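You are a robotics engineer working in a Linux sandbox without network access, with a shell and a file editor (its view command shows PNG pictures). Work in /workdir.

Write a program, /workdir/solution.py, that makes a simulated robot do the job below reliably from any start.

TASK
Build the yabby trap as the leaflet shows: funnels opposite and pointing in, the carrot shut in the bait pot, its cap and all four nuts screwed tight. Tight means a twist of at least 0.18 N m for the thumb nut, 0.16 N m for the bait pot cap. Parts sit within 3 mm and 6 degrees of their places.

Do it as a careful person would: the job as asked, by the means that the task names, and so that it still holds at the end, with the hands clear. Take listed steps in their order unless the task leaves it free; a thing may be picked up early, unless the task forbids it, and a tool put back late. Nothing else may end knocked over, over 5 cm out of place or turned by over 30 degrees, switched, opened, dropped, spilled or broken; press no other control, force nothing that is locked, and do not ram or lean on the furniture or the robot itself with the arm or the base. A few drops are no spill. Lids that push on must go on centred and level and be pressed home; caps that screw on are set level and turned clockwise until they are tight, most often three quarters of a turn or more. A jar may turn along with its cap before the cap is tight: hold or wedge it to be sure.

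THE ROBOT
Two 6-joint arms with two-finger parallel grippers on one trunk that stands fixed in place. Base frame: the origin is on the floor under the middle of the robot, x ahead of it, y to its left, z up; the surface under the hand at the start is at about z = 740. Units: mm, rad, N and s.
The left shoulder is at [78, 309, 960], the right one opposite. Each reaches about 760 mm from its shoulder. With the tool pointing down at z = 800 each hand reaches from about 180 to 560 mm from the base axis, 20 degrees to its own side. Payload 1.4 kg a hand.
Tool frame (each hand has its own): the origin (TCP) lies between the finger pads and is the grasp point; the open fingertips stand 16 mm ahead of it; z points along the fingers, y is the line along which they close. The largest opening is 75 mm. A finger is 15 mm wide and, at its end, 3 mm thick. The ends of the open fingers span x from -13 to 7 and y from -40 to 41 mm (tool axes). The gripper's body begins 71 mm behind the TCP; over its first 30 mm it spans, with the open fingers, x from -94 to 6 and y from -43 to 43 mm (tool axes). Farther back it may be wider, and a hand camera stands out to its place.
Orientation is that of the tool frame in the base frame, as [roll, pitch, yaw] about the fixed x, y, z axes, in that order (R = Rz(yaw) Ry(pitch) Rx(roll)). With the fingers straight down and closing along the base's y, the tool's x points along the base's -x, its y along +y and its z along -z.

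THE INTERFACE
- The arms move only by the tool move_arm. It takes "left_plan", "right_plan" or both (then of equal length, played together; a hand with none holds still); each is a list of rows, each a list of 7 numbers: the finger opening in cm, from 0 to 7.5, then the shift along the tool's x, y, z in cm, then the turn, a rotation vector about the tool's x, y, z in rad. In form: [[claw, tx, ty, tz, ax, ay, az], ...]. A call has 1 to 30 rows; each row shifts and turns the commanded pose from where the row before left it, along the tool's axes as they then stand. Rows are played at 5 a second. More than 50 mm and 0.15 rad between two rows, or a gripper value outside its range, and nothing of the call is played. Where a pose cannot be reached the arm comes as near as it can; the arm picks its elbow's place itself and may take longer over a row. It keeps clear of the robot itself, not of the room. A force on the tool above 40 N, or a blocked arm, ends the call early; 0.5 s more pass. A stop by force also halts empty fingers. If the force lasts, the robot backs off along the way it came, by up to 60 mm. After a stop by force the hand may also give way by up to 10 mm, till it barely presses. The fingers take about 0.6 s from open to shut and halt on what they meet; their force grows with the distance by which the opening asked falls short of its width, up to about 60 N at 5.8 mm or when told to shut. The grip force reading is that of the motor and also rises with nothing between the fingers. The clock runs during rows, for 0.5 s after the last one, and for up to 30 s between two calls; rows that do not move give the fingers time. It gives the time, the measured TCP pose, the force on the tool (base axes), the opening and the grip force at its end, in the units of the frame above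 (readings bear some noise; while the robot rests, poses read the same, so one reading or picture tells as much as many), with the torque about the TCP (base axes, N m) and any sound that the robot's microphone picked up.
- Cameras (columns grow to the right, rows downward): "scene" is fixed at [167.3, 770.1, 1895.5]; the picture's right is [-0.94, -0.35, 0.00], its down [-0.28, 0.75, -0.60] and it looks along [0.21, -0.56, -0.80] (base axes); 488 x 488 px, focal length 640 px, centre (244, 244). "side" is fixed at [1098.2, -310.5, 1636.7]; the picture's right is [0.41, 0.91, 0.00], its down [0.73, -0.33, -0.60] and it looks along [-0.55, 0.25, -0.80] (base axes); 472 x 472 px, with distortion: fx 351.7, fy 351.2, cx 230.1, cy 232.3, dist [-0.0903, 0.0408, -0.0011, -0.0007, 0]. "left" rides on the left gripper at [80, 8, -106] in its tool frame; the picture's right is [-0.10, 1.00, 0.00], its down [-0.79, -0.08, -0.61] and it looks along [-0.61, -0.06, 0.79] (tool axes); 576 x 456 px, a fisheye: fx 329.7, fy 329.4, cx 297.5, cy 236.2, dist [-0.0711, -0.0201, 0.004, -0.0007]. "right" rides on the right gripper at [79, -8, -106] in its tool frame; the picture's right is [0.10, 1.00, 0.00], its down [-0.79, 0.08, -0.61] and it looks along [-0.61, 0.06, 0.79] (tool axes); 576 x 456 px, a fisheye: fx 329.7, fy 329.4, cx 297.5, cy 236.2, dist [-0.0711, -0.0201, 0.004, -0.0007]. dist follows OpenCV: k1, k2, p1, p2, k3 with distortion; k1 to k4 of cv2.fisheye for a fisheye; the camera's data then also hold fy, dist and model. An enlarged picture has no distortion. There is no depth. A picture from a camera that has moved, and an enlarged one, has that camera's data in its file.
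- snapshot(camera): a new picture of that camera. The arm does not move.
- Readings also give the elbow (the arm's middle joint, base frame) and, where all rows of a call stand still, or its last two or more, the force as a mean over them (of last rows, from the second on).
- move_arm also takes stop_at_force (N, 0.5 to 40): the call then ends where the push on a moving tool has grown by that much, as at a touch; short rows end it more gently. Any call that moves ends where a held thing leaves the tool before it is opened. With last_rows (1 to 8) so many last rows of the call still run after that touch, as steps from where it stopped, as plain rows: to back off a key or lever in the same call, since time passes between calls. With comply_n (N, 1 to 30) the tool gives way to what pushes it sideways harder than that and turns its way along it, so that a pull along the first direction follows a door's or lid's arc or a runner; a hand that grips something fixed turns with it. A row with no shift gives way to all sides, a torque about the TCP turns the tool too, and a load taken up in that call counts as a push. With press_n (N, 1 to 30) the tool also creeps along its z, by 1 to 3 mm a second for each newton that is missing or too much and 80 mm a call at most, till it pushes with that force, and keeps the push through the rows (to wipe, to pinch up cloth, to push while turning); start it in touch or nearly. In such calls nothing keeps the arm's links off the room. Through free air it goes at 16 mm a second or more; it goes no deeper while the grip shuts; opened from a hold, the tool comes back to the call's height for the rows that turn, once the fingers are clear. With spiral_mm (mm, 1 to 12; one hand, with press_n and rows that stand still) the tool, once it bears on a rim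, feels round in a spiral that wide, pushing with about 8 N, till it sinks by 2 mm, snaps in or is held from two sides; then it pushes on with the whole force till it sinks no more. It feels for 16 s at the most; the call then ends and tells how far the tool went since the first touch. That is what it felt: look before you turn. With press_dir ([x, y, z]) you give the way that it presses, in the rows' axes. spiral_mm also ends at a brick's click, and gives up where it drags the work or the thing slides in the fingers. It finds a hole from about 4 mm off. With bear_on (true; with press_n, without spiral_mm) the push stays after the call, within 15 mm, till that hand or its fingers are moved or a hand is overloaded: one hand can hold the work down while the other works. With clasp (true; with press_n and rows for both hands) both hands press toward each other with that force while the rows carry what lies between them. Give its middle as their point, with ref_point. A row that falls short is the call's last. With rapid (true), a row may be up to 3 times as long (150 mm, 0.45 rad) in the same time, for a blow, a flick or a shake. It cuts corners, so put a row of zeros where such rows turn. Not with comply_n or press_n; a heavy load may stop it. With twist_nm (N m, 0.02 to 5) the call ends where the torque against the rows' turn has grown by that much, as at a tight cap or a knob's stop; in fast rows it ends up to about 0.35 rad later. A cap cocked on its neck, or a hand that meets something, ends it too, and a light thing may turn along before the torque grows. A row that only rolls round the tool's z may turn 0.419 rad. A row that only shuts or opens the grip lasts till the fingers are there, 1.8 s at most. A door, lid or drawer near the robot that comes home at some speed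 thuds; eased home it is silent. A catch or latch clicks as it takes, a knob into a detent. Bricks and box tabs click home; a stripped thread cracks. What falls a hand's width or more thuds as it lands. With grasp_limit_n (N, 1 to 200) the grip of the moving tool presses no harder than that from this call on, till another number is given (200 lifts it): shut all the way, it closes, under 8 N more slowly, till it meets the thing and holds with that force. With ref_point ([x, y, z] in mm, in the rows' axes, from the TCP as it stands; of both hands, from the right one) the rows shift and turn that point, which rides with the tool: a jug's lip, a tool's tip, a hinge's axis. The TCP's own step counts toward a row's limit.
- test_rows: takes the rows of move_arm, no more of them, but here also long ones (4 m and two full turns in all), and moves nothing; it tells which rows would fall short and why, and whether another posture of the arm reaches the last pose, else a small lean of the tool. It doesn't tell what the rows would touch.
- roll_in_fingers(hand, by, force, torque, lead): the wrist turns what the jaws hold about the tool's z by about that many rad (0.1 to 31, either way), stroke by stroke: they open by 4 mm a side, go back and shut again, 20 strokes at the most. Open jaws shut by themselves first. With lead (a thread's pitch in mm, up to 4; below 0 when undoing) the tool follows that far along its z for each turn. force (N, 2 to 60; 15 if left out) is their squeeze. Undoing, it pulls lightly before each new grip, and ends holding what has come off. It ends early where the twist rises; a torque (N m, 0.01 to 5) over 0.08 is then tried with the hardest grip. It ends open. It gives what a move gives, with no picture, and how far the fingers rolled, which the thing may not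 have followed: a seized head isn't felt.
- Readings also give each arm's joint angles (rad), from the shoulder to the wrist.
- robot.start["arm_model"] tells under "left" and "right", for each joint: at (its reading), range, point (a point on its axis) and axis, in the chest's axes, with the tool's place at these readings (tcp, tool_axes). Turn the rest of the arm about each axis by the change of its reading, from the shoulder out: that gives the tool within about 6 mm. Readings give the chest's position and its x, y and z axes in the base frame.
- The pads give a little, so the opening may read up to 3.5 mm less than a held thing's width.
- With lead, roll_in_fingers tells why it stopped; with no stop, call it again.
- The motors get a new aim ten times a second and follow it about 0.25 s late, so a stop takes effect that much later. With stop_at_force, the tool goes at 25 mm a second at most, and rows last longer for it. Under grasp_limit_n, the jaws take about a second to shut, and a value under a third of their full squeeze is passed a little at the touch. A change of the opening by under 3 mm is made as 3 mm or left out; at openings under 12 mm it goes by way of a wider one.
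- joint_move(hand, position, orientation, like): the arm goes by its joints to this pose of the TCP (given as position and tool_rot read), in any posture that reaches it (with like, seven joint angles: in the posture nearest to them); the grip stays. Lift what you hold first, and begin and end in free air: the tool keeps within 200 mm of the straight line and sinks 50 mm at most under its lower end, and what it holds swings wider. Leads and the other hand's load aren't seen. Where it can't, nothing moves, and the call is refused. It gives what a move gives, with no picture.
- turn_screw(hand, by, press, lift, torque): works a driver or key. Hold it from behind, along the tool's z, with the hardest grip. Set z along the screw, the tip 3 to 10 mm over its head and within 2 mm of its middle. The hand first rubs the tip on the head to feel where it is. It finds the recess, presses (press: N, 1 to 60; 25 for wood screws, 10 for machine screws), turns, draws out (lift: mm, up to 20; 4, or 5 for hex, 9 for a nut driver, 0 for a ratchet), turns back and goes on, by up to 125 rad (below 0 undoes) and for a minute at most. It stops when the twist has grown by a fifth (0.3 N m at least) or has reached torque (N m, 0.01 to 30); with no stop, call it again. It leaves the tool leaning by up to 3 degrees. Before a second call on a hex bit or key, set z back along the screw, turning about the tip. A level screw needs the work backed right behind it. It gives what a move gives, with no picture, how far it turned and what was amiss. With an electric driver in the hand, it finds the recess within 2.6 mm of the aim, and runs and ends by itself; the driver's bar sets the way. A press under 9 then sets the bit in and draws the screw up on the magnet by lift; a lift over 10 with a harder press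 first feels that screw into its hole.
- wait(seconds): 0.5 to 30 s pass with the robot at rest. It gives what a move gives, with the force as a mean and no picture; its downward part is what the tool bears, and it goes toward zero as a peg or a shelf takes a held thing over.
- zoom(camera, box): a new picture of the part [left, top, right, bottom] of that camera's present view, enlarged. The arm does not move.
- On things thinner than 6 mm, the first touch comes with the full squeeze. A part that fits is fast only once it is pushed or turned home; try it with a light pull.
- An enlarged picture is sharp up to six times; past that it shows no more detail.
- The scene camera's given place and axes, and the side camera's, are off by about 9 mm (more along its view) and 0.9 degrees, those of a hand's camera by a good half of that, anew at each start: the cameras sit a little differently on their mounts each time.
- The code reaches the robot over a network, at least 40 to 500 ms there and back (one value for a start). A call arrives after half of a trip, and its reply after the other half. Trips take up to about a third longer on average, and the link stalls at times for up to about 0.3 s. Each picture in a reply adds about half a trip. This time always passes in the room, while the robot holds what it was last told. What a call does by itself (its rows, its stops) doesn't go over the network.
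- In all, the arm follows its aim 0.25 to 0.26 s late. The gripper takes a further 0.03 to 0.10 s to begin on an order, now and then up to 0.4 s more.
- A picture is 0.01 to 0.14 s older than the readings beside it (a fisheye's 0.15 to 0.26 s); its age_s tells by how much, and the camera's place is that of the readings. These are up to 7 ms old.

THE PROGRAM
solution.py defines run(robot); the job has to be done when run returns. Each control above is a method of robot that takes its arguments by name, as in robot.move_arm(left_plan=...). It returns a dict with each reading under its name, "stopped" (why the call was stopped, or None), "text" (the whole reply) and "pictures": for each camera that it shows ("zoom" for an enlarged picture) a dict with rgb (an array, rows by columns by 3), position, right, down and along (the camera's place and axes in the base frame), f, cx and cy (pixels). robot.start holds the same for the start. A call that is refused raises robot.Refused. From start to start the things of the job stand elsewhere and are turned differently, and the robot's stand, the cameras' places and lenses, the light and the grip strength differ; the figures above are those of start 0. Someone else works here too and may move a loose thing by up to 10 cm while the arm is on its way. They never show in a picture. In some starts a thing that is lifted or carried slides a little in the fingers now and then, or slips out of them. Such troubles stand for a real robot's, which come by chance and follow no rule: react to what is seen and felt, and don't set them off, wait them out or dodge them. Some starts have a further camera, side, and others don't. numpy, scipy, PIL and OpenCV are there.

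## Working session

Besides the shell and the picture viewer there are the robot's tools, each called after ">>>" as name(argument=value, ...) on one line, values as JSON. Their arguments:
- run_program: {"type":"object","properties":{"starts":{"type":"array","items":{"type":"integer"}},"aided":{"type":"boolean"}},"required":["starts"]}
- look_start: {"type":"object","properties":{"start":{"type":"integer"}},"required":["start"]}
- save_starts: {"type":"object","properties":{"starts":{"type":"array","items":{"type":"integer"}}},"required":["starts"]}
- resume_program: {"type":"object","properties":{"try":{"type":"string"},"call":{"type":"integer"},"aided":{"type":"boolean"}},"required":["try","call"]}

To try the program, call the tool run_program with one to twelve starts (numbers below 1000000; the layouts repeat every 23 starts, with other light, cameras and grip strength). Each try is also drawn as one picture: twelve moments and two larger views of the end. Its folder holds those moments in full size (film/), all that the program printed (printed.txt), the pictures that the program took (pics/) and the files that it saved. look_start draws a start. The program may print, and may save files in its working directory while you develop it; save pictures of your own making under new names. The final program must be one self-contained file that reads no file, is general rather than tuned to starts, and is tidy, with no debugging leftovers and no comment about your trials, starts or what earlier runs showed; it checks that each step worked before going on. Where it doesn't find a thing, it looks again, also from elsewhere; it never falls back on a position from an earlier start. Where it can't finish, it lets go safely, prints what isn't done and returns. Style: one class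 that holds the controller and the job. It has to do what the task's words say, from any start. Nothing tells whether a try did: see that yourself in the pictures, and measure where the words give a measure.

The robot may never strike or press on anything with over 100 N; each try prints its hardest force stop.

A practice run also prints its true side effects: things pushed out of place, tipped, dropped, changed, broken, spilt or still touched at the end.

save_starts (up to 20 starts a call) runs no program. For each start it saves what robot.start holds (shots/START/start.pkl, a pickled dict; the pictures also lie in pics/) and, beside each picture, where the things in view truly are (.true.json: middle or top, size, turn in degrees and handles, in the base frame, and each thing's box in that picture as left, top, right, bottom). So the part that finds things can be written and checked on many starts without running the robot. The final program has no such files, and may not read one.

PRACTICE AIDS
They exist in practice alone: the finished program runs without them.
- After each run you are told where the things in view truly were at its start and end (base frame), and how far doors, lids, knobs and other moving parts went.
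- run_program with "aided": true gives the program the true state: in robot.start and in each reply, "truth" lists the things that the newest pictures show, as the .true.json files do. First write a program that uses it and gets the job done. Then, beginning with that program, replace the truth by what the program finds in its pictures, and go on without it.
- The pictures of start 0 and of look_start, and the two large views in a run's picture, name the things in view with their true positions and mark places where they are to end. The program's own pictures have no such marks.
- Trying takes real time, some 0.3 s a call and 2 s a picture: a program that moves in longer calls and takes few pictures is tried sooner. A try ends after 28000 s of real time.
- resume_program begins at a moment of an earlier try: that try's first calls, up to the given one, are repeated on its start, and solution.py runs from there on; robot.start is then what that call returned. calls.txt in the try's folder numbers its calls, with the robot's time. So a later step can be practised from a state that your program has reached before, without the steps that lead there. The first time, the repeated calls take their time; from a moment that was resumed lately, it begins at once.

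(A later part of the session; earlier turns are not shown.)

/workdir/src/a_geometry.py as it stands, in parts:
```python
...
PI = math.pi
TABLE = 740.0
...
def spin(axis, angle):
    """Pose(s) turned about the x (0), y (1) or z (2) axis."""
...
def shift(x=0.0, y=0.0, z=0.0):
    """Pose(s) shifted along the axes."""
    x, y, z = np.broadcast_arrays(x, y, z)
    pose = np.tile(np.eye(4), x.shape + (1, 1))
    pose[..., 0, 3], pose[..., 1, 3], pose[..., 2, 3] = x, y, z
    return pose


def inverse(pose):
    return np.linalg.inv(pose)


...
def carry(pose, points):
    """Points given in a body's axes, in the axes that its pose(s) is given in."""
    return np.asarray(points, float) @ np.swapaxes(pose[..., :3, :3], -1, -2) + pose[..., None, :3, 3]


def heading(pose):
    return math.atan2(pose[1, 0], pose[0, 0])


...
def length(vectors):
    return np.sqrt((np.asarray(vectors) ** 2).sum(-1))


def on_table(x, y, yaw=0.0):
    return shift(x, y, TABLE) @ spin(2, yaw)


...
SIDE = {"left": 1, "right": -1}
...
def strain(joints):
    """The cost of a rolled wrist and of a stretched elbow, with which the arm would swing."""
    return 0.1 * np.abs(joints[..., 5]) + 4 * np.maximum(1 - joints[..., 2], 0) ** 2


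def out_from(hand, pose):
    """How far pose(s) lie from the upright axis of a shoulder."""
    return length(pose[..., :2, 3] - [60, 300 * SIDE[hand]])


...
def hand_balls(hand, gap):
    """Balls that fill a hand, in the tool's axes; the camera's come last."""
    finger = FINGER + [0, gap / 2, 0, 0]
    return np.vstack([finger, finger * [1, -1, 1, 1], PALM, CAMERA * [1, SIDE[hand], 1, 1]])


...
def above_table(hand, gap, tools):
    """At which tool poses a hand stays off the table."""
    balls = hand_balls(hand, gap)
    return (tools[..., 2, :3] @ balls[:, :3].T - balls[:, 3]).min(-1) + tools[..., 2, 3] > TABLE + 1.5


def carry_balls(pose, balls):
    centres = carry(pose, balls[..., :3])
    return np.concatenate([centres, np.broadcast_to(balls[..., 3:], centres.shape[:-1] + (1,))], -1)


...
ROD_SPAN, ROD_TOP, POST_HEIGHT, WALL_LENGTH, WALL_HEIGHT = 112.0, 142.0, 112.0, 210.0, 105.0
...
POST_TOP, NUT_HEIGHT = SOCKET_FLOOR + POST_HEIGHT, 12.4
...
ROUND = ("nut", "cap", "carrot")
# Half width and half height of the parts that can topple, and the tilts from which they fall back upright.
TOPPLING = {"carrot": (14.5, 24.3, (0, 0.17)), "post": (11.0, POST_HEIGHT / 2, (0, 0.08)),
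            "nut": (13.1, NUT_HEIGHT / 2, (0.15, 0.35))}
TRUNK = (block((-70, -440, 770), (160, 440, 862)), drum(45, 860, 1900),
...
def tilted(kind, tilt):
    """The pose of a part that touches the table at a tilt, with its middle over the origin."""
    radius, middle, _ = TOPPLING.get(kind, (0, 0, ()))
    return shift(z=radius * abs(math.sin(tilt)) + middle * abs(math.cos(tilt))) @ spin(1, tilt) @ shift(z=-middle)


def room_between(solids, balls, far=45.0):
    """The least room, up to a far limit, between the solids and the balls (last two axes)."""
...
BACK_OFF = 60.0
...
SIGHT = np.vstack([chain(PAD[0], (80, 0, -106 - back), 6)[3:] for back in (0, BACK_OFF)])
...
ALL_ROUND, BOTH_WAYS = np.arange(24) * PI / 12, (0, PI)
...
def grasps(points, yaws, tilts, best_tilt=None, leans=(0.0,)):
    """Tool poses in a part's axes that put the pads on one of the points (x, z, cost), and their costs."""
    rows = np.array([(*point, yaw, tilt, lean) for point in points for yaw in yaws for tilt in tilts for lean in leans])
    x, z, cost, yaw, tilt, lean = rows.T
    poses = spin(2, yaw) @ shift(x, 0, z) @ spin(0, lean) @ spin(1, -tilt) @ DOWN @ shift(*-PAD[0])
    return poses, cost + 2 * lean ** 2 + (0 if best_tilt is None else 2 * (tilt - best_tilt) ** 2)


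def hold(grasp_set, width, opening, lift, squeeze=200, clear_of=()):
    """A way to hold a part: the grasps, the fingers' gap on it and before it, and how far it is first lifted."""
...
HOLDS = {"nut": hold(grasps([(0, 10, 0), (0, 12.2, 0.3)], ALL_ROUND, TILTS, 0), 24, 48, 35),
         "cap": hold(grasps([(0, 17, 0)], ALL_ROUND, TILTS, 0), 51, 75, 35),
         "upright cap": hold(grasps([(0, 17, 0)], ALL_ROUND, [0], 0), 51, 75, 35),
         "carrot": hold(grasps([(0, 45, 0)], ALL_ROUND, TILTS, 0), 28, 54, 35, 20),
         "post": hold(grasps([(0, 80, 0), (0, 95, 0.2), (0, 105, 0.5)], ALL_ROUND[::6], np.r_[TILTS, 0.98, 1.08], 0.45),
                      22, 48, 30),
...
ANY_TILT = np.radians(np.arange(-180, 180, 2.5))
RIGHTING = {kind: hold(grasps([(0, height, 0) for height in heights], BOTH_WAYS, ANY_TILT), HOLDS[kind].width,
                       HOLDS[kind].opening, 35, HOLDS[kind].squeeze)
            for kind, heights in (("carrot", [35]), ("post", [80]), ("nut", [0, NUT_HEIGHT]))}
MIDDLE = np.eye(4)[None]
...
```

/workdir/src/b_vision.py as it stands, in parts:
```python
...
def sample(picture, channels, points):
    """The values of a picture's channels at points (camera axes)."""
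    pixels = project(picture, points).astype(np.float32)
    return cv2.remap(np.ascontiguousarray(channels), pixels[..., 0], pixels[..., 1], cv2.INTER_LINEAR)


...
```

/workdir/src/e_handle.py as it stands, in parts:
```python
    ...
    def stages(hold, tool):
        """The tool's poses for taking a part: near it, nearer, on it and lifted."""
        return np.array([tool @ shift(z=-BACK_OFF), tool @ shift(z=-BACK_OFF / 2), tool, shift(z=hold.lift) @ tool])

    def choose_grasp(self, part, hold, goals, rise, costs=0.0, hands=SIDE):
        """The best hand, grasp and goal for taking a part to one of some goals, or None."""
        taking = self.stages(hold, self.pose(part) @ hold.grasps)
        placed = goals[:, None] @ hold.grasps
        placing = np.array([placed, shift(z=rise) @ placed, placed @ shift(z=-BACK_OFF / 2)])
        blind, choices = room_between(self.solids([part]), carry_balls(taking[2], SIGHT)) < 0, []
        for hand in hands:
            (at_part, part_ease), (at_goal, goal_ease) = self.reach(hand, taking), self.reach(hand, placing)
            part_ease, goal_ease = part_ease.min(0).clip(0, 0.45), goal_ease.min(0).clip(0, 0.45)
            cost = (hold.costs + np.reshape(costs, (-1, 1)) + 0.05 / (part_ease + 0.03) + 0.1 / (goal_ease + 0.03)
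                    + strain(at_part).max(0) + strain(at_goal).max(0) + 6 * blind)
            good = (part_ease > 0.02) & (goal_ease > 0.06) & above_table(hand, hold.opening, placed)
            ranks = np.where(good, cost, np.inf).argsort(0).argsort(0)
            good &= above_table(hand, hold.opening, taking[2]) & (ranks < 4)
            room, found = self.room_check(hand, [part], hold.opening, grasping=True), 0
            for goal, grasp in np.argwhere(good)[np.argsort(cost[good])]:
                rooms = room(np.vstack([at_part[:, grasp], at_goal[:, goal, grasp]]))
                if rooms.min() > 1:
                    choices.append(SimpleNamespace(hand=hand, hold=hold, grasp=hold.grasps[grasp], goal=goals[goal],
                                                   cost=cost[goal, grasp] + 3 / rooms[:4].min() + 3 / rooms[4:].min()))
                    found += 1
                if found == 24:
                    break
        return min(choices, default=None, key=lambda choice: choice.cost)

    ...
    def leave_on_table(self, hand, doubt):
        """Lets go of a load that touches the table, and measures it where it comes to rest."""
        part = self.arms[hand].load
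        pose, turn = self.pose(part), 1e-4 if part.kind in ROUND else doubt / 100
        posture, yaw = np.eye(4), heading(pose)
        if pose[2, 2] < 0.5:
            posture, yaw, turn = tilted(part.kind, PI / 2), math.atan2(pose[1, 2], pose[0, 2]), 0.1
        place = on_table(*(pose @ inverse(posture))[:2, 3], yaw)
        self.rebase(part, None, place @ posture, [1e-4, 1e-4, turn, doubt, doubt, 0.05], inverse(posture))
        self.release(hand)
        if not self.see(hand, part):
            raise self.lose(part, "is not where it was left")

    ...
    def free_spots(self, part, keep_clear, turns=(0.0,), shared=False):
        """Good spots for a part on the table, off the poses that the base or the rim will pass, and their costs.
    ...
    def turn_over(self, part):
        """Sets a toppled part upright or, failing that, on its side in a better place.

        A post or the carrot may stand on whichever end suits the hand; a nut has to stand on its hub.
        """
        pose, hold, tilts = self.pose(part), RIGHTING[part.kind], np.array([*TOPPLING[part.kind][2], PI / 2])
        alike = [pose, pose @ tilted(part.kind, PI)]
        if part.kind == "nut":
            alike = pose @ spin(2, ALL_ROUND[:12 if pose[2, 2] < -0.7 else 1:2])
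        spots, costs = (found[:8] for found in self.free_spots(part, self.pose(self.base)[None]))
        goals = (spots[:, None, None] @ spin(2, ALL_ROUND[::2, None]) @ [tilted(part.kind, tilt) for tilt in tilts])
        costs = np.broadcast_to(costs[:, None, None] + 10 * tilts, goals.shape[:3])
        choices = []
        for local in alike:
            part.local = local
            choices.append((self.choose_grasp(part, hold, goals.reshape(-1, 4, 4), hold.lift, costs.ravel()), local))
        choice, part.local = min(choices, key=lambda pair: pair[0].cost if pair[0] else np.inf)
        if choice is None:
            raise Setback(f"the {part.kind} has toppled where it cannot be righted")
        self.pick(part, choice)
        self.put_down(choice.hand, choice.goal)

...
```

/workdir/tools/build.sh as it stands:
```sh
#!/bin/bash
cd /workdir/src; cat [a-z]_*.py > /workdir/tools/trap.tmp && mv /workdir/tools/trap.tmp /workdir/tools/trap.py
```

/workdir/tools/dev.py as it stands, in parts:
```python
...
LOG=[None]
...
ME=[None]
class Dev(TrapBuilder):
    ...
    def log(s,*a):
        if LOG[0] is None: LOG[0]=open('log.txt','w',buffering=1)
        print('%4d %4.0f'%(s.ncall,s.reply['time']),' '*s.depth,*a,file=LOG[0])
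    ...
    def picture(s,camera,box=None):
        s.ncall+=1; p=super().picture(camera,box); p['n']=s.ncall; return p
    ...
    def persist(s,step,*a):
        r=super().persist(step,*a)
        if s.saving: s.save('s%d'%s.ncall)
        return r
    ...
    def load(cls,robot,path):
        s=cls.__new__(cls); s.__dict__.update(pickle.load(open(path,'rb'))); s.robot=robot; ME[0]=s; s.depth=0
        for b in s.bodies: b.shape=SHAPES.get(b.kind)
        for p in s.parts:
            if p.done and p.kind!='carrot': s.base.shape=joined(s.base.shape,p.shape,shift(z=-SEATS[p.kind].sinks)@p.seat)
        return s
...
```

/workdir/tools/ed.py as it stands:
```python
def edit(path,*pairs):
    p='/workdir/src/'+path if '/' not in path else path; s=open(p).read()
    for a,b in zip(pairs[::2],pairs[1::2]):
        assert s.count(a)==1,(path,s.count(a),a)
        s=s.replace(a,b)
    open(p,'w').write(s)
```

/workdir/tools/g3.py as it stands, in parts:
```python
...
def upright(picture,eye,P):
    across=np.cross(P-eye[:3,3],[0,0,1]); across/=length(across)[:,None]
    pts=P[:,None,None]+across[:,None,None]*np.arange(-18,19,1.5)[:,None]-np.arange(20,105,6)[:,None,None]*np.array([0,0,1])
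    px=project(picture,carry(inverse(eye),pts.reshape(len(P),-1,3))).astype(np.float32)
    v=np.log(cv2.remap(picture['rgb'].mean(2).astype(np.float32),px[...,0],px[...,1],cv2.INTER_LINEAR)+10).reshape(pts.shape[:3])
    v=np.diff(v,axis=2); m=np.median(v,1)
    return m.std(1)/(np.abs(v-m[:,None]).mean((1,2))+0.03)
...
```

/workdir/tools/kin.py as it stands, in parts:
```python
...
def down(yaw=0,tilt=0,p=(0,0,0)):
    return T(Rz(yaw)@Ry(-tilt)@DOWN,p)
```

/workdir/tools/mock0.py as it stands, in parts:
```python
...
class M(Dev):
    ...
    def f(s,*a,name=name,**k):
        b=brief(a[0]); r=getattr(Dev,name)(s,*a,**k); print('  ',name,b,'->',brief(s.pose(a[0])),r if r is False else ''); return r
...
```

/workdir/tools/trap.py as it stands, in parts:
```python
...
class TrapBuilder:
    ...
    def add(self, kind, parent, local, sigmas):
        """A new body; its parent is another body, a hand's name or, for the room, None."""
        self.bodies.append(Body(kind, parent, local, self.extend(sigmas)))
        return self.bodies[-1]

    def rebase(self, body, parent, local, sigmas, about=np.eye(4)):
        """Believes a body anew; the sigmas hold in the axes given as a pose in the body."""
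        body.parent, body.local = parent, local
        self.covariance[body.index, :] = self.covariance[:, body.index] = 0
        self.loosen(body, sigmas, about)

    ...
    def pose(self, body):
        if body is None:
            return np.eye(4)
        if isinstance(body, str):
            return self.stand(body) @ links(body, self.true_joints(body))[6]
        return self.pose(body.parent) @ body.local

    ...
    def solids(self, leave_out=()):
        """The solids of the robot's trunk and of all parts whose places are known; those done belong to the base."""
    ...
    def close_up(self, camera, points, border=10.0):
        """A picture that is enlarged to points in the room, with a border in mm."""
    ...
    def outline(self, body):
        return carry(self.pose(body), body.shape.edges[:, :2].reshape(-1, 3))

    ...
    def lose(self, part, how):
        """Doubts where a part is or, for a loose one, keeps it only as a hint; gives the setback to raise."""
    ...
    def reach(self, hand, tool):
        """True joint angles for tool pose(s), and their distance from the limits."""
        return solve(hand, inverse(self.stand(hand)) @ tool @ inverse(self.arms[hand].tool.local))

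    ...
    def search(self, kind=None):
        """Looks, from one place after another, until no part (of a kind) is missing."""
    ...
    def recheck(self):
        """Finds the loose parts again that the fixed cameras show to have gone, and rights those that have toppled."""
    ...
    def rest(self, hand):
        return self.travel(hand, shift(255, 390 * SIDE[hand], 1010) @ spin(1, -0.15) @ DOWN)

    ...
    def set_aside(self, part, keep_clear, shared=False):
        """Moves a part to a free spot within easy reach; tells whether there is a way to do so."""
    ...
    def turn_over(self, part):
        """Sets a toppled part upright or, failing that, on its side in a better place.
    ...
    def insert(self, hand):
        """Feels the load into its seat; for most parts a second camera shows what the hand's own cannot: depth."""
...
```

```bash
cd /workdir; sed -n 190,229p src/a_geometry.py; cat > /tmp/r.py <<'E'
import sys; sys.path.insert(0,'/workdir/tools')
from dev import *
for name,tilt in (('flipped',PI),('edge',PI/2),('flat',0)):
  for z in (-3,-1.5,0,2,6,10,12.4,14):
    g=grasps([(0,z,0)],[0],ANY_TILT)[0]; T=on_table(400,-300)@tilted('nut',tilt)@g
    ok=above_table('right',48,T); b=carry_balls(T,hand_balls('right',48)); h=(b[...,2]-b[...,3]).min(-1)-TABLE
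    ok2=ok&(h>1.7)
    a=np.degrees(ANY_TILT+tilt*-1+PI)%360-180
    print(name,z,(a[ok].min(),a[ok].max()) if ok.any() else None,(a[ok2].min(),a[ok2].max()) if ok2.any() else None)
E
python3 /tmp/r.py
```

```text
FINGER_Z = np.array([14.9, 5.0, -12.0, -25.0, -40.0, -52.0, -62.0])
FINGER_THICKNESS = np.array([1.75, 3.44, 6.34, 11.63, 17.79, 22.43, 22.71])


def finger_balls():
    """Balls that fill the finger on the tool's +y side when the hand is shut."""
    rows = [[(x, 0.4, 14.8, 1.2) for x in (-5, 6.8)]]
    for z, radius, back in ((12.5, 2.2, -8), (8, 2.5, -13), (3, 2.9, -18), (-3, 3.3, -24), (-10, 4, -31),
                            (-18, 5.5, -40), (-28, 8, -53), (-40, 11, -76), (-54, 13, -104)):
        rows.append(chain((8 - radius, radius - 0.6, z), (back + radius, radius - 0.6, z), radius, 2.4 * radius))
    return np.vstack(rows)


FINGER = finger_balls()
PALM = np.vstack([chain((x, -38, -86), (x, 38, -86), 17, 26) for x in (-10, -33, -56, -79)]
                 + [chain((-44, 0, -115), (-44, 0, -190), 34)])
CAMERA = np.vstack([chain((x, 0, z), (x, 16, z), 8, 17) for x, z in ((88, -108), (95, -117), (86, -124))]
                   + [chain((76, 8, -120), (-10, 0, -133), 8, 16)])
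ARM = ((1, chain((0, 0, 150), (0, 0, 264), 48)), (2, chain((-45, 0, 0), (-60, 0, 245), 46)),
       (3, np.array([[-45.0, 0, 74, 42], [0, 0, 74, 40]])))


def hand_balls(hand, gap):
    """Balls that fill a hand, in the tool's axes; the camera's come last."""
    finger = FINGER + [0, gap / 2, 0, 0]
    return np.vstack([finger, finger * [1, -1, 1, 1], PALM, CAMERA * [1, SIDE[hand], 1, 1]])


def rough_hand_balls(hand, gap):
    """A few large balls that hold a hand."""
    return np.array([[0, 0, 4, gap / 2 + 14], [-15, 0, -25, gap / 2 + 24], [-25, 0, -72, gap / 2 + 38],
                     [-75, 0, -72, gap / 2 + 38], [-44, 0, -140, 42], [-44, 0, -190, 40],
                     [88, 8 * SIDE[hand], -116, 22], [50, 0, -125, 20], [15, 0, -130, 20]])


def above_table(hand, gap, tools):
    """At which tool poses a hand stays off the table."""
    balls = hand_balls(hand, gap)
    return (tools[..., 2, :3] @ balls[:, :3].T - balls[:, 3]).min(-1) + tools[..., 2, 3] > TABLE + 1.5

flipped -3 (np.float64(-32.5), np.float64(55.0)) (np.float64(-32.5), np.float64(55.0))
flipped -1.5 (np.float64(-32.5), np.float64(52.5)) (np.float64(-32.5), np.float64(52.5))
flipped 0 (np.float64(-32.5), np.float64(52.5)) (np.float64(-32.5), np.float64(52.5))
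flipped 2 (np.float64(-22.5), np.float64(22.50000000000003)) (np.float64(-17.5), np.float64(19.99999999999997))
flipped 6 None None
flipped 10 None None
flipped 12.4 None None
flipped 14 None None
edge -3 (np.float64(-32.50000000000003), np.float64(52.5)) (np.float64(-32.50000000000003), np.float64(52.5))
edge -1.5 (np.float64(-32.50000000000003), np.float64(52.5)) (np.float64(-32.50000000000003), np.float64(52.5))
edge 0 (np.float64(-32.50000000000003), np.float64(52.5)) (np.float64(-32.50000000000003), np.float64(52.5))
edge 2 (np.float64(-32.50000000000003), np.float64(52.5)) (np.float64(-32.50000000000003), np.float64(52.5))
edge 6 (np.float64(-32.50000000000003), np.float64(52.5)) (np.float64(-32.50000000000003), np.float64(52.5))
edge 10 (np.float64(-32.50000000000003), np.float64(52.5)) (np.float64(-32.50000000000003), np.float64(52.5))
edge 12.4 (np.float64(-32.50000000000003), np.float64(52.5)) (np.float64(-32.50000000000003), np.float64(52.5))
edge 14 (np.float64(-32.50000000000003), np.float64(52.5)) (np.float64(-32.50000000000003), np.float64(52.5))
flat -3 None None
flat -1.5 None None
flat 0 None None
flat 2 None None
flat 6 None None
flat 10 (np.float64(-15.0), np.float64(17.5)) (np.float64(-12.5), np.float64(12.5))
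flat 12.4 (np.float64(-32.50000000000003), np.float64(52.5)) (np.float64(-32.50000000000003), np.float64(52.5))
flat 14 (np.float64(-32.50000000000003), np.float64(52.5)) (np.float64(-32.50000000000003), np.float64(52.5))
```

```bash
cd /workdir; grep -l "slipped out" runs/*/printed.txt | while read f; do d=$(dirname $f); echo "$d $(grep -h 'slipped out' $f | sed 's/Setback: the //; s/ slipped.*//' | tr '\n' ',') inj=$(grep -c INJECTED $d/log.txt 2>/dev/null)"; done | tr '\n' ';'; echo; for d in runs/050_start353; do grep -n -B14 -A14 "slipped out" $d/log.txt | grep -v " fit " | cut -c1-170 | head -50; done
```

```text
runs/034_start304 nut, inj=0;runs/035_start309 nut, inj=0;runs/035_start313 rim,nut, inj=0;runs/041_start328 funnel wall, inj=0;runs/041_start345 nut, inj=0;runs/043_start336 nut, inj=0;runs/050_start353 nut, inj=0;runs/052_start364 nut, inj=;runs/052_start368 rim, inj=;runs/052_start373 funnel wall,nut, inj=;runs/052_start374 nut, inj=;
1725- 782 1401     > search
1726- 782 1401    > take nut@384,-351 choice(right tilt 10 at [-0.6  0.1 19. ] goal P(212 113 876 y75 t0) cost 1.47)
1727- 782 1401     > go right P(374 -348 818 y165 t10) P(379 -350 789 y165 t10) P(384 -351 759 y165 t10) P(384 -351 794 y165 t10)
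1730- 789 1413     grip 0 r tcp [ 383.2 -351.4  759.1] lag [ -3   9  -5 -12   0   4] F [0.2, 1.2, 1.0] T [-0.07, 0.11, 0.0] gap 23.0 56.8
1731- 790 1415   < fetch nut@383,-351 
1732- 790 1415   > insert right
1733- 790 1415    > go right P(212 112 926 y-120 t10) P(212 112 901 y-120 t10) P(212 112 895 y-120 t10)
1734- 791 1417     STOPPED move_arm stopped in row 5 (right hand): the held thing left the tool; the commanded pose is now the measured one
1735: 791 1417     > lose nut@427,-273 slipped out of the fingers
1736: 791 1417     < lose the nut slipped out of the fingers 
1737: 791 1417    < go SETBACK the nut slipped out of the fingers
1738: 791 1417   < insert SETBACK the nut slipped out of the fingers
1739: 791 1417  < mount SETBACK the nut slipped out of the fingers
1740- 791 1417  > recover
1741- 792 1418   grip 48 r tcp [ 425.4 -273.2  848.1] lag [0 0 0 0 0 0] F [0.2, -0.3, -0.4] T [-0.01, -0.05, -0.06] gap 48.0 0.0
1742- 793 1421   > search
1743- 793 1421    > look scene
1745- 794 1421     > confirm scene nut@427,-273 [400.50 -328.00 747.00] 0.00 0.00
1747- 795 1421     < confirm True 
1748- 795 1421  > mount nut
1749- 795 1421   > fetch nut
1750- 795 1421    > recheck
```

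```bash
cd /workdir; python3 - <<'E'
import sys; sys.path.insert(0,'/workdir/tools')
from ed import edit
edit('a_geometry.py',
'''# Half width and half height of the parts that can topple, and the tilts from which they fall back upright.
TOPPLING = {"carrot": (14.5, 24.3, (0, 0.17)), "post": (11.0, POST_HEIGHT / 2, (0, 0.08)),
            "nut": (13.1, NUT_HEIGHT / 2, (0.15, 0.35))}''',
'''# Half width and half height of the parts that can topple, and the tilts at which they may be set down.
TOPPLING = {"carrot": (14.5, 24.3, (0, 0.17, PI / 2)), "post": (11.0, POST_HEIGHT / 2, (0, 0.08, PI / 2)),
            "nut": (13.1, NUT_HEIGHT / 2, (0.15, 0.35, PI / 2, 1.74, PI))}''',
'''RIGHTING = {kind: hold(grasps([(0, height, 0) for height in heights], BOTH_WAYS, ANY_TILT), HOLDS[kind].width,
                       HOLDS[kind].opening, 35, HOLDS[kind].squeeze)
            for kind, heights in (("carrot", [35]), ("post", [80]), ("nut", [0, NUT_HEIGHT]))}''',
'''RIGHTING = {"carrot": hold(grasps([(0, 35, 0)], BOTH_WAYS, ANY_TILT), 28, 54, 35, 20),
            "post": hold(grasps([(0, 80, 0)], BOTH_WAYS, ANY_TILT), 22, 48, 35),
            "nut": hold(grasps([(0, 0, 0), (0, NUT_HEIGHT, 0)], np.add.outer(BOTH_WAYS, [0, -0.4, 0.4]).ravel(),
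                               ANY_TILT), 24, 42, 35)}''')
edit('e_handle.py',
'''        """Sets a toppled part upright or, failing that, on its side in a better place.
''','''        """Sets a toppled part down in a free place, as nearly upright as the hand can.
''',
'''np.array([*TOPPLING[part.kind][2], PI / 2])''','''np.array(TOPPLING[part.kind][2])''',
'''        pose, turn = self.pose(part), 1e-4 if part.kind in ROUND else doubt / 100
        posture, yaw = np.eye(4), heading(pose)
        if pose[2, 2] < 0.5:
            posture, yaw, turn = tilted(part.kind, PI / 2), math.atan2(pose[1, 2], pose[0, 2]), 0.1
''','''        pose, turn = self.pose(part), 1e-4 if part.kind in ROUND else doubt / 100
        posture, yaw = tilted(part.kind, PI * (pose[2, 2] < 0)), heading(pose)
        if abs(pose[2, 2]) < 0.5:
            posture, yaw, turn = tilted(part.kind, PI / 2), math.atan2(pose[1, 2], pose[0, 2]), 0.1
''')
E
tools/build.sh; export OMP_NUM_THREADS=1 OPENBLAS_NUM_THREADS=1; (timeout 280 python3 /tmp/mn2.py 5 18 > /tmp/a.txt 2>&1 & timeout 280 python3 /tmp/mn2.py 19 18 > /tmp/b.txt 2>&1; wait); grep -hv "tilt 0" /tmp/a.txt /tmp/b.txt
```

```text
532,58 gap 49 tilt 90 yaw -23 [] SETBACK the nut has toppled where it cannot be righted cpu 7
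486,-167 gap 35 tilt 180 yaw -14 ['434,-246 t90', '438,-241 t0'] 1.8 1.5 1.0 1.4 cpu 33
394,-157 gap 11 tilt 90 yaw 3 [] SETBACK the nut has toppled where it cannot be righted cpu 5
242,-182 gap 35 tilt 180 yaw -145 ['279,-399 t180', '279,-391 t90', '279,-399 t0'] 1.9 1.5 0.9 1.5 cpu 63
331,-191 gap 4 tilt 90 yaw 6 ['433,-240 t90', '438,-241 t0'] 1.8 1.5 0.9 1.4 cpu 12
490,24 gap 25 tilt 180 yaw 167 ['359,240 t180', '357,248 t90', '353,261 t90', '359,262 t0'] 1.4 1.0 1.5 2.0 cpu 75
497,53 gap 32 tilt 90 yaw 135 [] SETBACK the nut has toppled where it cannot be righted cpu 6
324,-366 gap 48 tilt 180 yaw -144 ['304,-406 t90', '300,-402 t0'] 1.9 1.5 0.9 1.4 cpu 33
310,-458 gap 139 tilt 90 yaw 42 ['299,-460 t0'] 1.9 1.5 0.9 1.4 cpu 6
```

```bash
cd /workdir; cat /tmp/a.txt | cut -c1-200; echo; cat /tmp/b.txt | wc -l; free -m
```

```text
495,-11 gap 30 tilt 0 yaw 6 [] - - - - cpu 4

14
               total        used        free      shared  buff/cache   available
Mem:            3984         276        3762          13         139        3708
Swap:              0           0           0
```

```bash
cd /workdir; grep -n "choose_grasp(" src/*.py | cut -c1-160; python3 - <<'E'
import sys; sys.path.insert(0,'/workdir/tools')
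from ed import edit
edit('e_handle.py',
'''    def choose_grasp(self, part, hold, goals, rise, costs=0.0, hands=SIDE):
        """The best hand, grasp and goal for taking a part to one of some goals, or None."""
        taking = self.stages(hold, self.pose(part) @ hold.grasps)
        placed = goals[:, None] @ hold.grasps
        placing = np.array([placed, shift(z=rise) @ placed, placed @ shift(z=-BACK_OFF / 2)])
        blind, choices = room_between(self.solids([part]), carry_balls(taking[2], SIGHT)) < 0, []
        for hand in hands:
            (at_part, part_ease), (at_goal, goal_ease) = self.reach(hand, taking), self.reach(hand, placing)
            part_ease, goal_ease = part_ease.min(0).clip(0, 0.45), goal_ease.min(0).clip(0, 0.45)
            cost = (hold.costs + np.reshape(costs, (-1, 1)) + 0.05 / (part_ease + 0.03) + 0.1 / (goal_ease + 0.03)
                    + strain(at_part).max(0) + strain(at_goal).max(0) + 6 * blind)
''','''    def choose_grasp(self, part, hold, goals, rise, costs=0.0):
        """The best hand, grasp and goal for taking a part to one of some goals, or None."""
        usable = np.any([above_table(hand, hold.opening, self.pose(part) @ hold.grasps) for hand in SIDE], 0)
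        ways, choices = hold.grasps[usable], []
        taking, placed = self.stages(hold, self.pose(part) @ ways), goals[:, None] @ ways
        placing = np.array([placed, shift(z=rise) @ placed, placed @ shift(z=-BACK_OFF / 2)])
        blind = room_between(self.solids([part]), carry_balls(taking[2], SIGHT)) < 0
        for hand in SIDE:
            (at_part, part_ease), (at_goal, goal_ease) = self.reach(hand, taking), self.reach(hand, placing)
            part_ease, goal_ease = part_ease.min(0).clip(0, 0.45), goal_ease.min(0).clip(0, 0.45)
            cost = (hold.costs[usable] + 6 * blind + np.reshape(costs, (-1, 1)) + 0.05 / (part_ease + 0.03)
                    + 0.1 / (goal_ease + 0.03) + strain(at_part).max(0) + strain(at_goal).max(0))
''',
'''hold=hold, grasp=hold.grasps[grasp], goal=goals[goal],''','''hold=hold, grasp=ways[grasp], goal=goals[goal],''')
E
tools/build.sh; cat > /tmp/mn3.py <<'E'
import sys; sys.path.insert(0,'/workdir/tools')
from mock0 import *
n=19; os.chdir('/tmp/mockn%d'%n); LOG[0]=None
s=pickle.load(open('/tmp/mockn%d.pkl'%n,'rb')); ME[0]=s; nuts=[p for p in s.parts if p.kind=='nut']; nut=nuts[0]
for p in nuts[1:]: p.local=on_table(700,-600)
for x,y in ((280,-400),(340,-300),(440,-260),(500,-400),(560,-200),(600,-450)):
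    out=[]
    for yaw in ALL_ROUND[::2]:
        s.rebase(nut,None,on_table(x,y,yaw)@tilted('nut',PI/2),np.ones(6)*1e-3)
        spots,c=(f[:3] for f in s.free_spots(nut,s.pose(s.base)[None]))
        goals=(spots[:,None,None]@spin(2,ALL_ROUND[::2,None])@[tilted('nut',t) for t in (.15,.35)]).reshape(-1,4,4)
        ch=s.choose_grasp(nut,RIGHTING['nut'],goals,35); out.append('  - ' if ch is None else '%4.1f'%ch.cost)
    print(x,y,' '.join(out),flush=True)
E
time python3 /tmp/mn3.py
```

```text
src/e_handle.py:30:    def choose_grasp(self, part, hold, goals, rise, costs=0.0, hands=SIDE):
src/e_handle.py:192:            choice = self.choose_grasp(part, hold, spots, hold.lift, costs)
src/e_handle.py:214:            choices.append((self.choose_grasp(part, hold, goals.reshape(-1, 4, 4), hold.lift, costs.ravel()), local))
src/e_handle.py:255:        choice = self.choose_grasp(part, hold, poses[-1:], 0)
src/f_fit.py:182:        choice = self.choose_grasp(part, HOLDS[part.kind], goal[None], 0)
src/g_job.py:49:            choices = [[self.choose_grasp(part, hold, goal, seating.rise) for goal in goals] for part in parts]
280 -400  0.8  0.8  0.8  0.8   -    -    -   1.0  0.9  0.8  0.8  0.7
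340 -300  0.7  0.8  0.8  0.9  0.9   -    -   1.8  0.8  0.8  0.8  0.8
440 -260  1.4  1.1  1.4   -    -   0.8  0.7  0.8  0.8  0.7  0.7  0.9
500 -400   -    -   1.0  0.8  0.8  0.7  0.7  0.8  0.8  0.8   -    - 
560 -200   -    -    -    -   1.7   -   0.7  0.7  0.8  0.8   -    - 
600 -450   -    -    -    -   0.8  0.7  0.7  0.8   -    -    -    - 
real	0m7.749s
user	0m14.081s
sys	0m0.160s
```

```bash
cd /workdir; python3 - <<'E'
import sys; sys.path.insert(0,'/workdir/tools')
from ed import edit
edit('a_geometry.py',
'''RIGHTING = {"carrot": hold(grasps([(0, 35, 0)], BOTH_WAYS, ANY_TILT), 28, 54, 35, 20),
            "post": hold(grasps([(0, 80, 0)], BOTH_WAYS, ANY_TILT), 22, 48, 35),
            "nut": hold(grasps([(0, 0, 0), (0, NUT_HEIGHT, 0)], np.add.outer(BOTH_WAYS, [0, -0.4, 0.4]).ravel(),
                               ANY_TILT), 24, 42, 35)}''',
'''# Holds for toppled parts; a nut on its edge can be taken by its knurl or by its faces.
RIGHTING = {"carrot": [hold(grasps([(0, 35, 0)], BOTH_WAYS, ANY_TILT), 28, 54, 35, 20)],
            "post": [hold(grasps([(0, 80, 0)], BOTH_WAYS, ANY_TILT), 22, 48, 35)],
            "nut": [hold(grasps([(0, 0, 0), (0, NUT_HEIGHT, 0)], np.add.outer(BOTH_WAYS, [0, -0.4, 0.4]).ravel(),
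                                ANY_TILT), 24, 42, 35),
                    hold(grasps([(0, NUT_HEIGHT / 2, 0)], [0], ANY_TILT[::2], leans=(-PI / 2, PI / 2)), 11, 32, 35)]}''')
edit('e_handle.py',
'''        pose, hold, tilts = self.pose(part), RIGHTING[part.kind], np.array(TOPPLING[part.kind][2])''',
'''        pose, tilts = self.pose(part), np.array(TOPPLING[part.kind][2])''',
'''        for local in alike:''','''        for local, hold in itertools.product(alike, RIGHTING[part.kind]):''')
E
tools/build.sh; sed -n 196,225p src/e_handle.py; export OMP_NUM_THREADS=1 OPENBLAS_NUM_THREADS=1; (timeout 400 /usr/bin/time -f %MkB python3 /tmp/mn2.py 5 24 > /tmp/a.txt 2>&1 & timeout 400 python3 /tmp/mn2.py 19 24 > /tmp/b.txt 2>&1; wait); grep -hv "tilt 0" /tmp/a.txt /tmp/b.txt
```

```text
                self.put_down(choice.hand, choice.goal)
                return True
        return False

    def turn_over(self, part):
        """Sets a toppled part down in a free place, as nearly upright as the hand can.

        A post or the carrot may stand on whichever end suits the hand; a nut has to stand on its hub.
        """
        pose, tilts = self.pose(part), np.array(TOPPLING[part.kind][2])
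        alike = [pose, pose @ tilted(part.kind, PI)]
        if part.kind == "nut":
            alike = pose @ spin(2, ALL_ROUND[:12 if pose[2, 2] < -0.7 else 1:2])
        spots, costs = (found[:8] for found in self.free_spots(part, self.pose(self.base)[None]))
        goals = (spots[:, None, None] @ spin(2, ALL_ROUND[::2, None]) @ [tilted(part.kind, tilt) for tilt in tilts])
        costs = np.broadcast_to(costs[:, None, None] + 10 * tilts, goals.shape[:3])
        choices = []
        for local, hold in itertools.product(alike, RIGHTING[part.kind]):
            part.local = local
            choices.append((self.choose_grasp(part, hold, goals.reshape(-1, 4, 4), hold.lift, costs.ravel()), local))
        choice, part.local = min(choices, key=lambda pair: pair[0].cost if pair[0] else np.inf)
        if choice is None:
            raise Setback(f"the {part.kind} has toppled where it cannot be righted")
        self.pick(part, choice)
        self.put_down(choice.hand, choice.goal)

    def plan_haul(self, part, goals, costs):
        """The best way for the base or the rim to one of some goals, and the parts that have to go first."""
        others = [other for other in self.parts if other.known and other is not part and other.parent is not self.base]
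        balls = [carry_balls(self.pose(other), other.shape.balls[other.shape.balls[:, 2] < 25]) for other in others]
timeout: failed to run command ‘/usr/bin/time’: No such file or directory
532,58 gap 49 tilt 90 yaw -23 ['316,244 t90', '314,242 t90', '359,260 t0'] 1.4 0.9 1.5 2.0 cpu 4
486,-167 gap 35 tilt 180 yaw -14 ['434,-246 t90', '438,-241 t0'] 1.8 1.5 1.0 1.4 cpu 6
394,-157 gap 11 tilt 90 yaw 3 ['434,-243 t90', '438,-241 t0'] 1.8 1.5 1.0 1.4 cpu 2
242,-182 gap 35 tilt 180 yaw -145 ['279,-399 t180', '279,-391 t90', '279,-399 t0'] 1.9 1.5 0.9 1.5 cpu 11
331,-191 gap 4 tilt 90 yaw 6 ['433,-240 t90', '438,-241 t0'] 1.8 1.5 0.9 1.4 cpu 2
490,24 gap 25 tilt 180 yaw 167 ['359,240 t180', '357,248 t90', '353,261 t90', '359,262 t0'] 1.4 1.0 1.5 2.0 cpu 15
497,53 gap 32 tilt 90 yaw 135 [] SETBACK the nut has toppled where it cannot be righted cpu 1
324,-366 gap 48 tilt 180 yaw -144 ['304,-406 t90', '300,-402 t0'] 1.9 1.5 0.9 1.4 cpu 4
310,-458 gap 139 tilt 90 yaw 42 ['299,-460 t0'] 1.9 1.5 0.9 1.4 cpu 1
352,-167 gap 21 tilt 180 yaw -122 ['439,-239 t180', '432,-243 t90', '438,-240 t0'] 1.8 1.5 0.9 1.4 cpu 13
492,19 gap 27 tilt 90 yaw 130 [] SETBACK the nut has toppled where it cannot be righted cpu 1
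318,-273 gap 21 tilt 180 yaw -139 ['301,-408 t90', '300,-420 t0'] 1.9 1.5 1.0 1.4 cpu 5
272,-299 gap 58 tilt 90 yaw -4 ['319,-420 t0'] 1.9 1.5 1.0 1.4 cpu 1
471,11 gap 6 tilt 180 yaw -33 ['359,240 t180', '360,248 t90', '353,240 t90', '359,241 t0'] 1.4 1.0 1.5 2.0 cpu 17
495,-160 gap 38 tilt 90 yaw 168 ['445,-238 t90', '440,-240 t0'] 1.8 1.5 1.0 1.4 cpu 2
427,-330 gap 47 tilt 180 yaw -123 ['419,-408 t90', '419,-399 t0'] 1.8 1.5 0.9 1.4 cpu 5
```

```bash
cd /workdir; cat > solution.py <<'E'
import sys; sys.path.insert(0,'/workdir/tools')
from dev import *
_hub=trap.hub_shows
def hub(picture,nut):
    x,y,z=inverse(nut)[:3,3]
    spokes=carry(nut@spin(2,math.atan2(y,x)+np.linspace(-1.2,1.2,81)),[(r,0,NUT_HEIGHT) for r in np.arange(4.75,9.3,0.25)])
    shade=cv2.GaussianBlur(np.log(sample(picture,picture["rgb"],spokes)+30.0),(0,0),sigmaX=0.7,sigmaY=4)
    v=np.median(length(shade[:,:-6]-2*shade[:,3:-3]+shade[:,6:]).max(1))
    ME[0].log('HUB %.2f'%v); print('hub %.2f'%v,end='; '); return _hub(picture,nut)
trap.hub_shows=hub
def run(robot):
    s=Dev(robot); s.persist(s.survey)
    def step(nut):
        s.search(); print('found tilt %.0f'%np.degrees(np.arccos(s.pose(nut)[2,2].clip(-1,1))),end='; ')
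        s.recheck(); s.set_aside(nut,s.pose(s.base)[None])
    nuts=sorted([p for p in s.parts if p.kind=='nut'],key=lambda p:abs(out_from('right',s.pose(p))-330))
    for turns,nut in ((2,nuts[0]),(1,nuts[1]),(1,nuts[0])):
        try:
            print('\nTEST',turns,end=': '); s.log('TEST',turns); nut.strayed=False
            s.rebase(nut,None,s.pose(nut)@tilted('nut',PI),[1e-4,1e-4,1e-4,3,3,.05])
            for _ in range(4):
                if s.pose(nut)[2,2]<(.7 if turns==2 else -.7): s.turn_over(nut)
            s.rest('right'); s.lose(nut,''); s.persist(step,nut); s.close_up('right',s.outline(nut))
        except Setback as e: print('FAILED',e); s.persist(s.recover)
    print(s.ncall)
E
```

```text
(no output)
```

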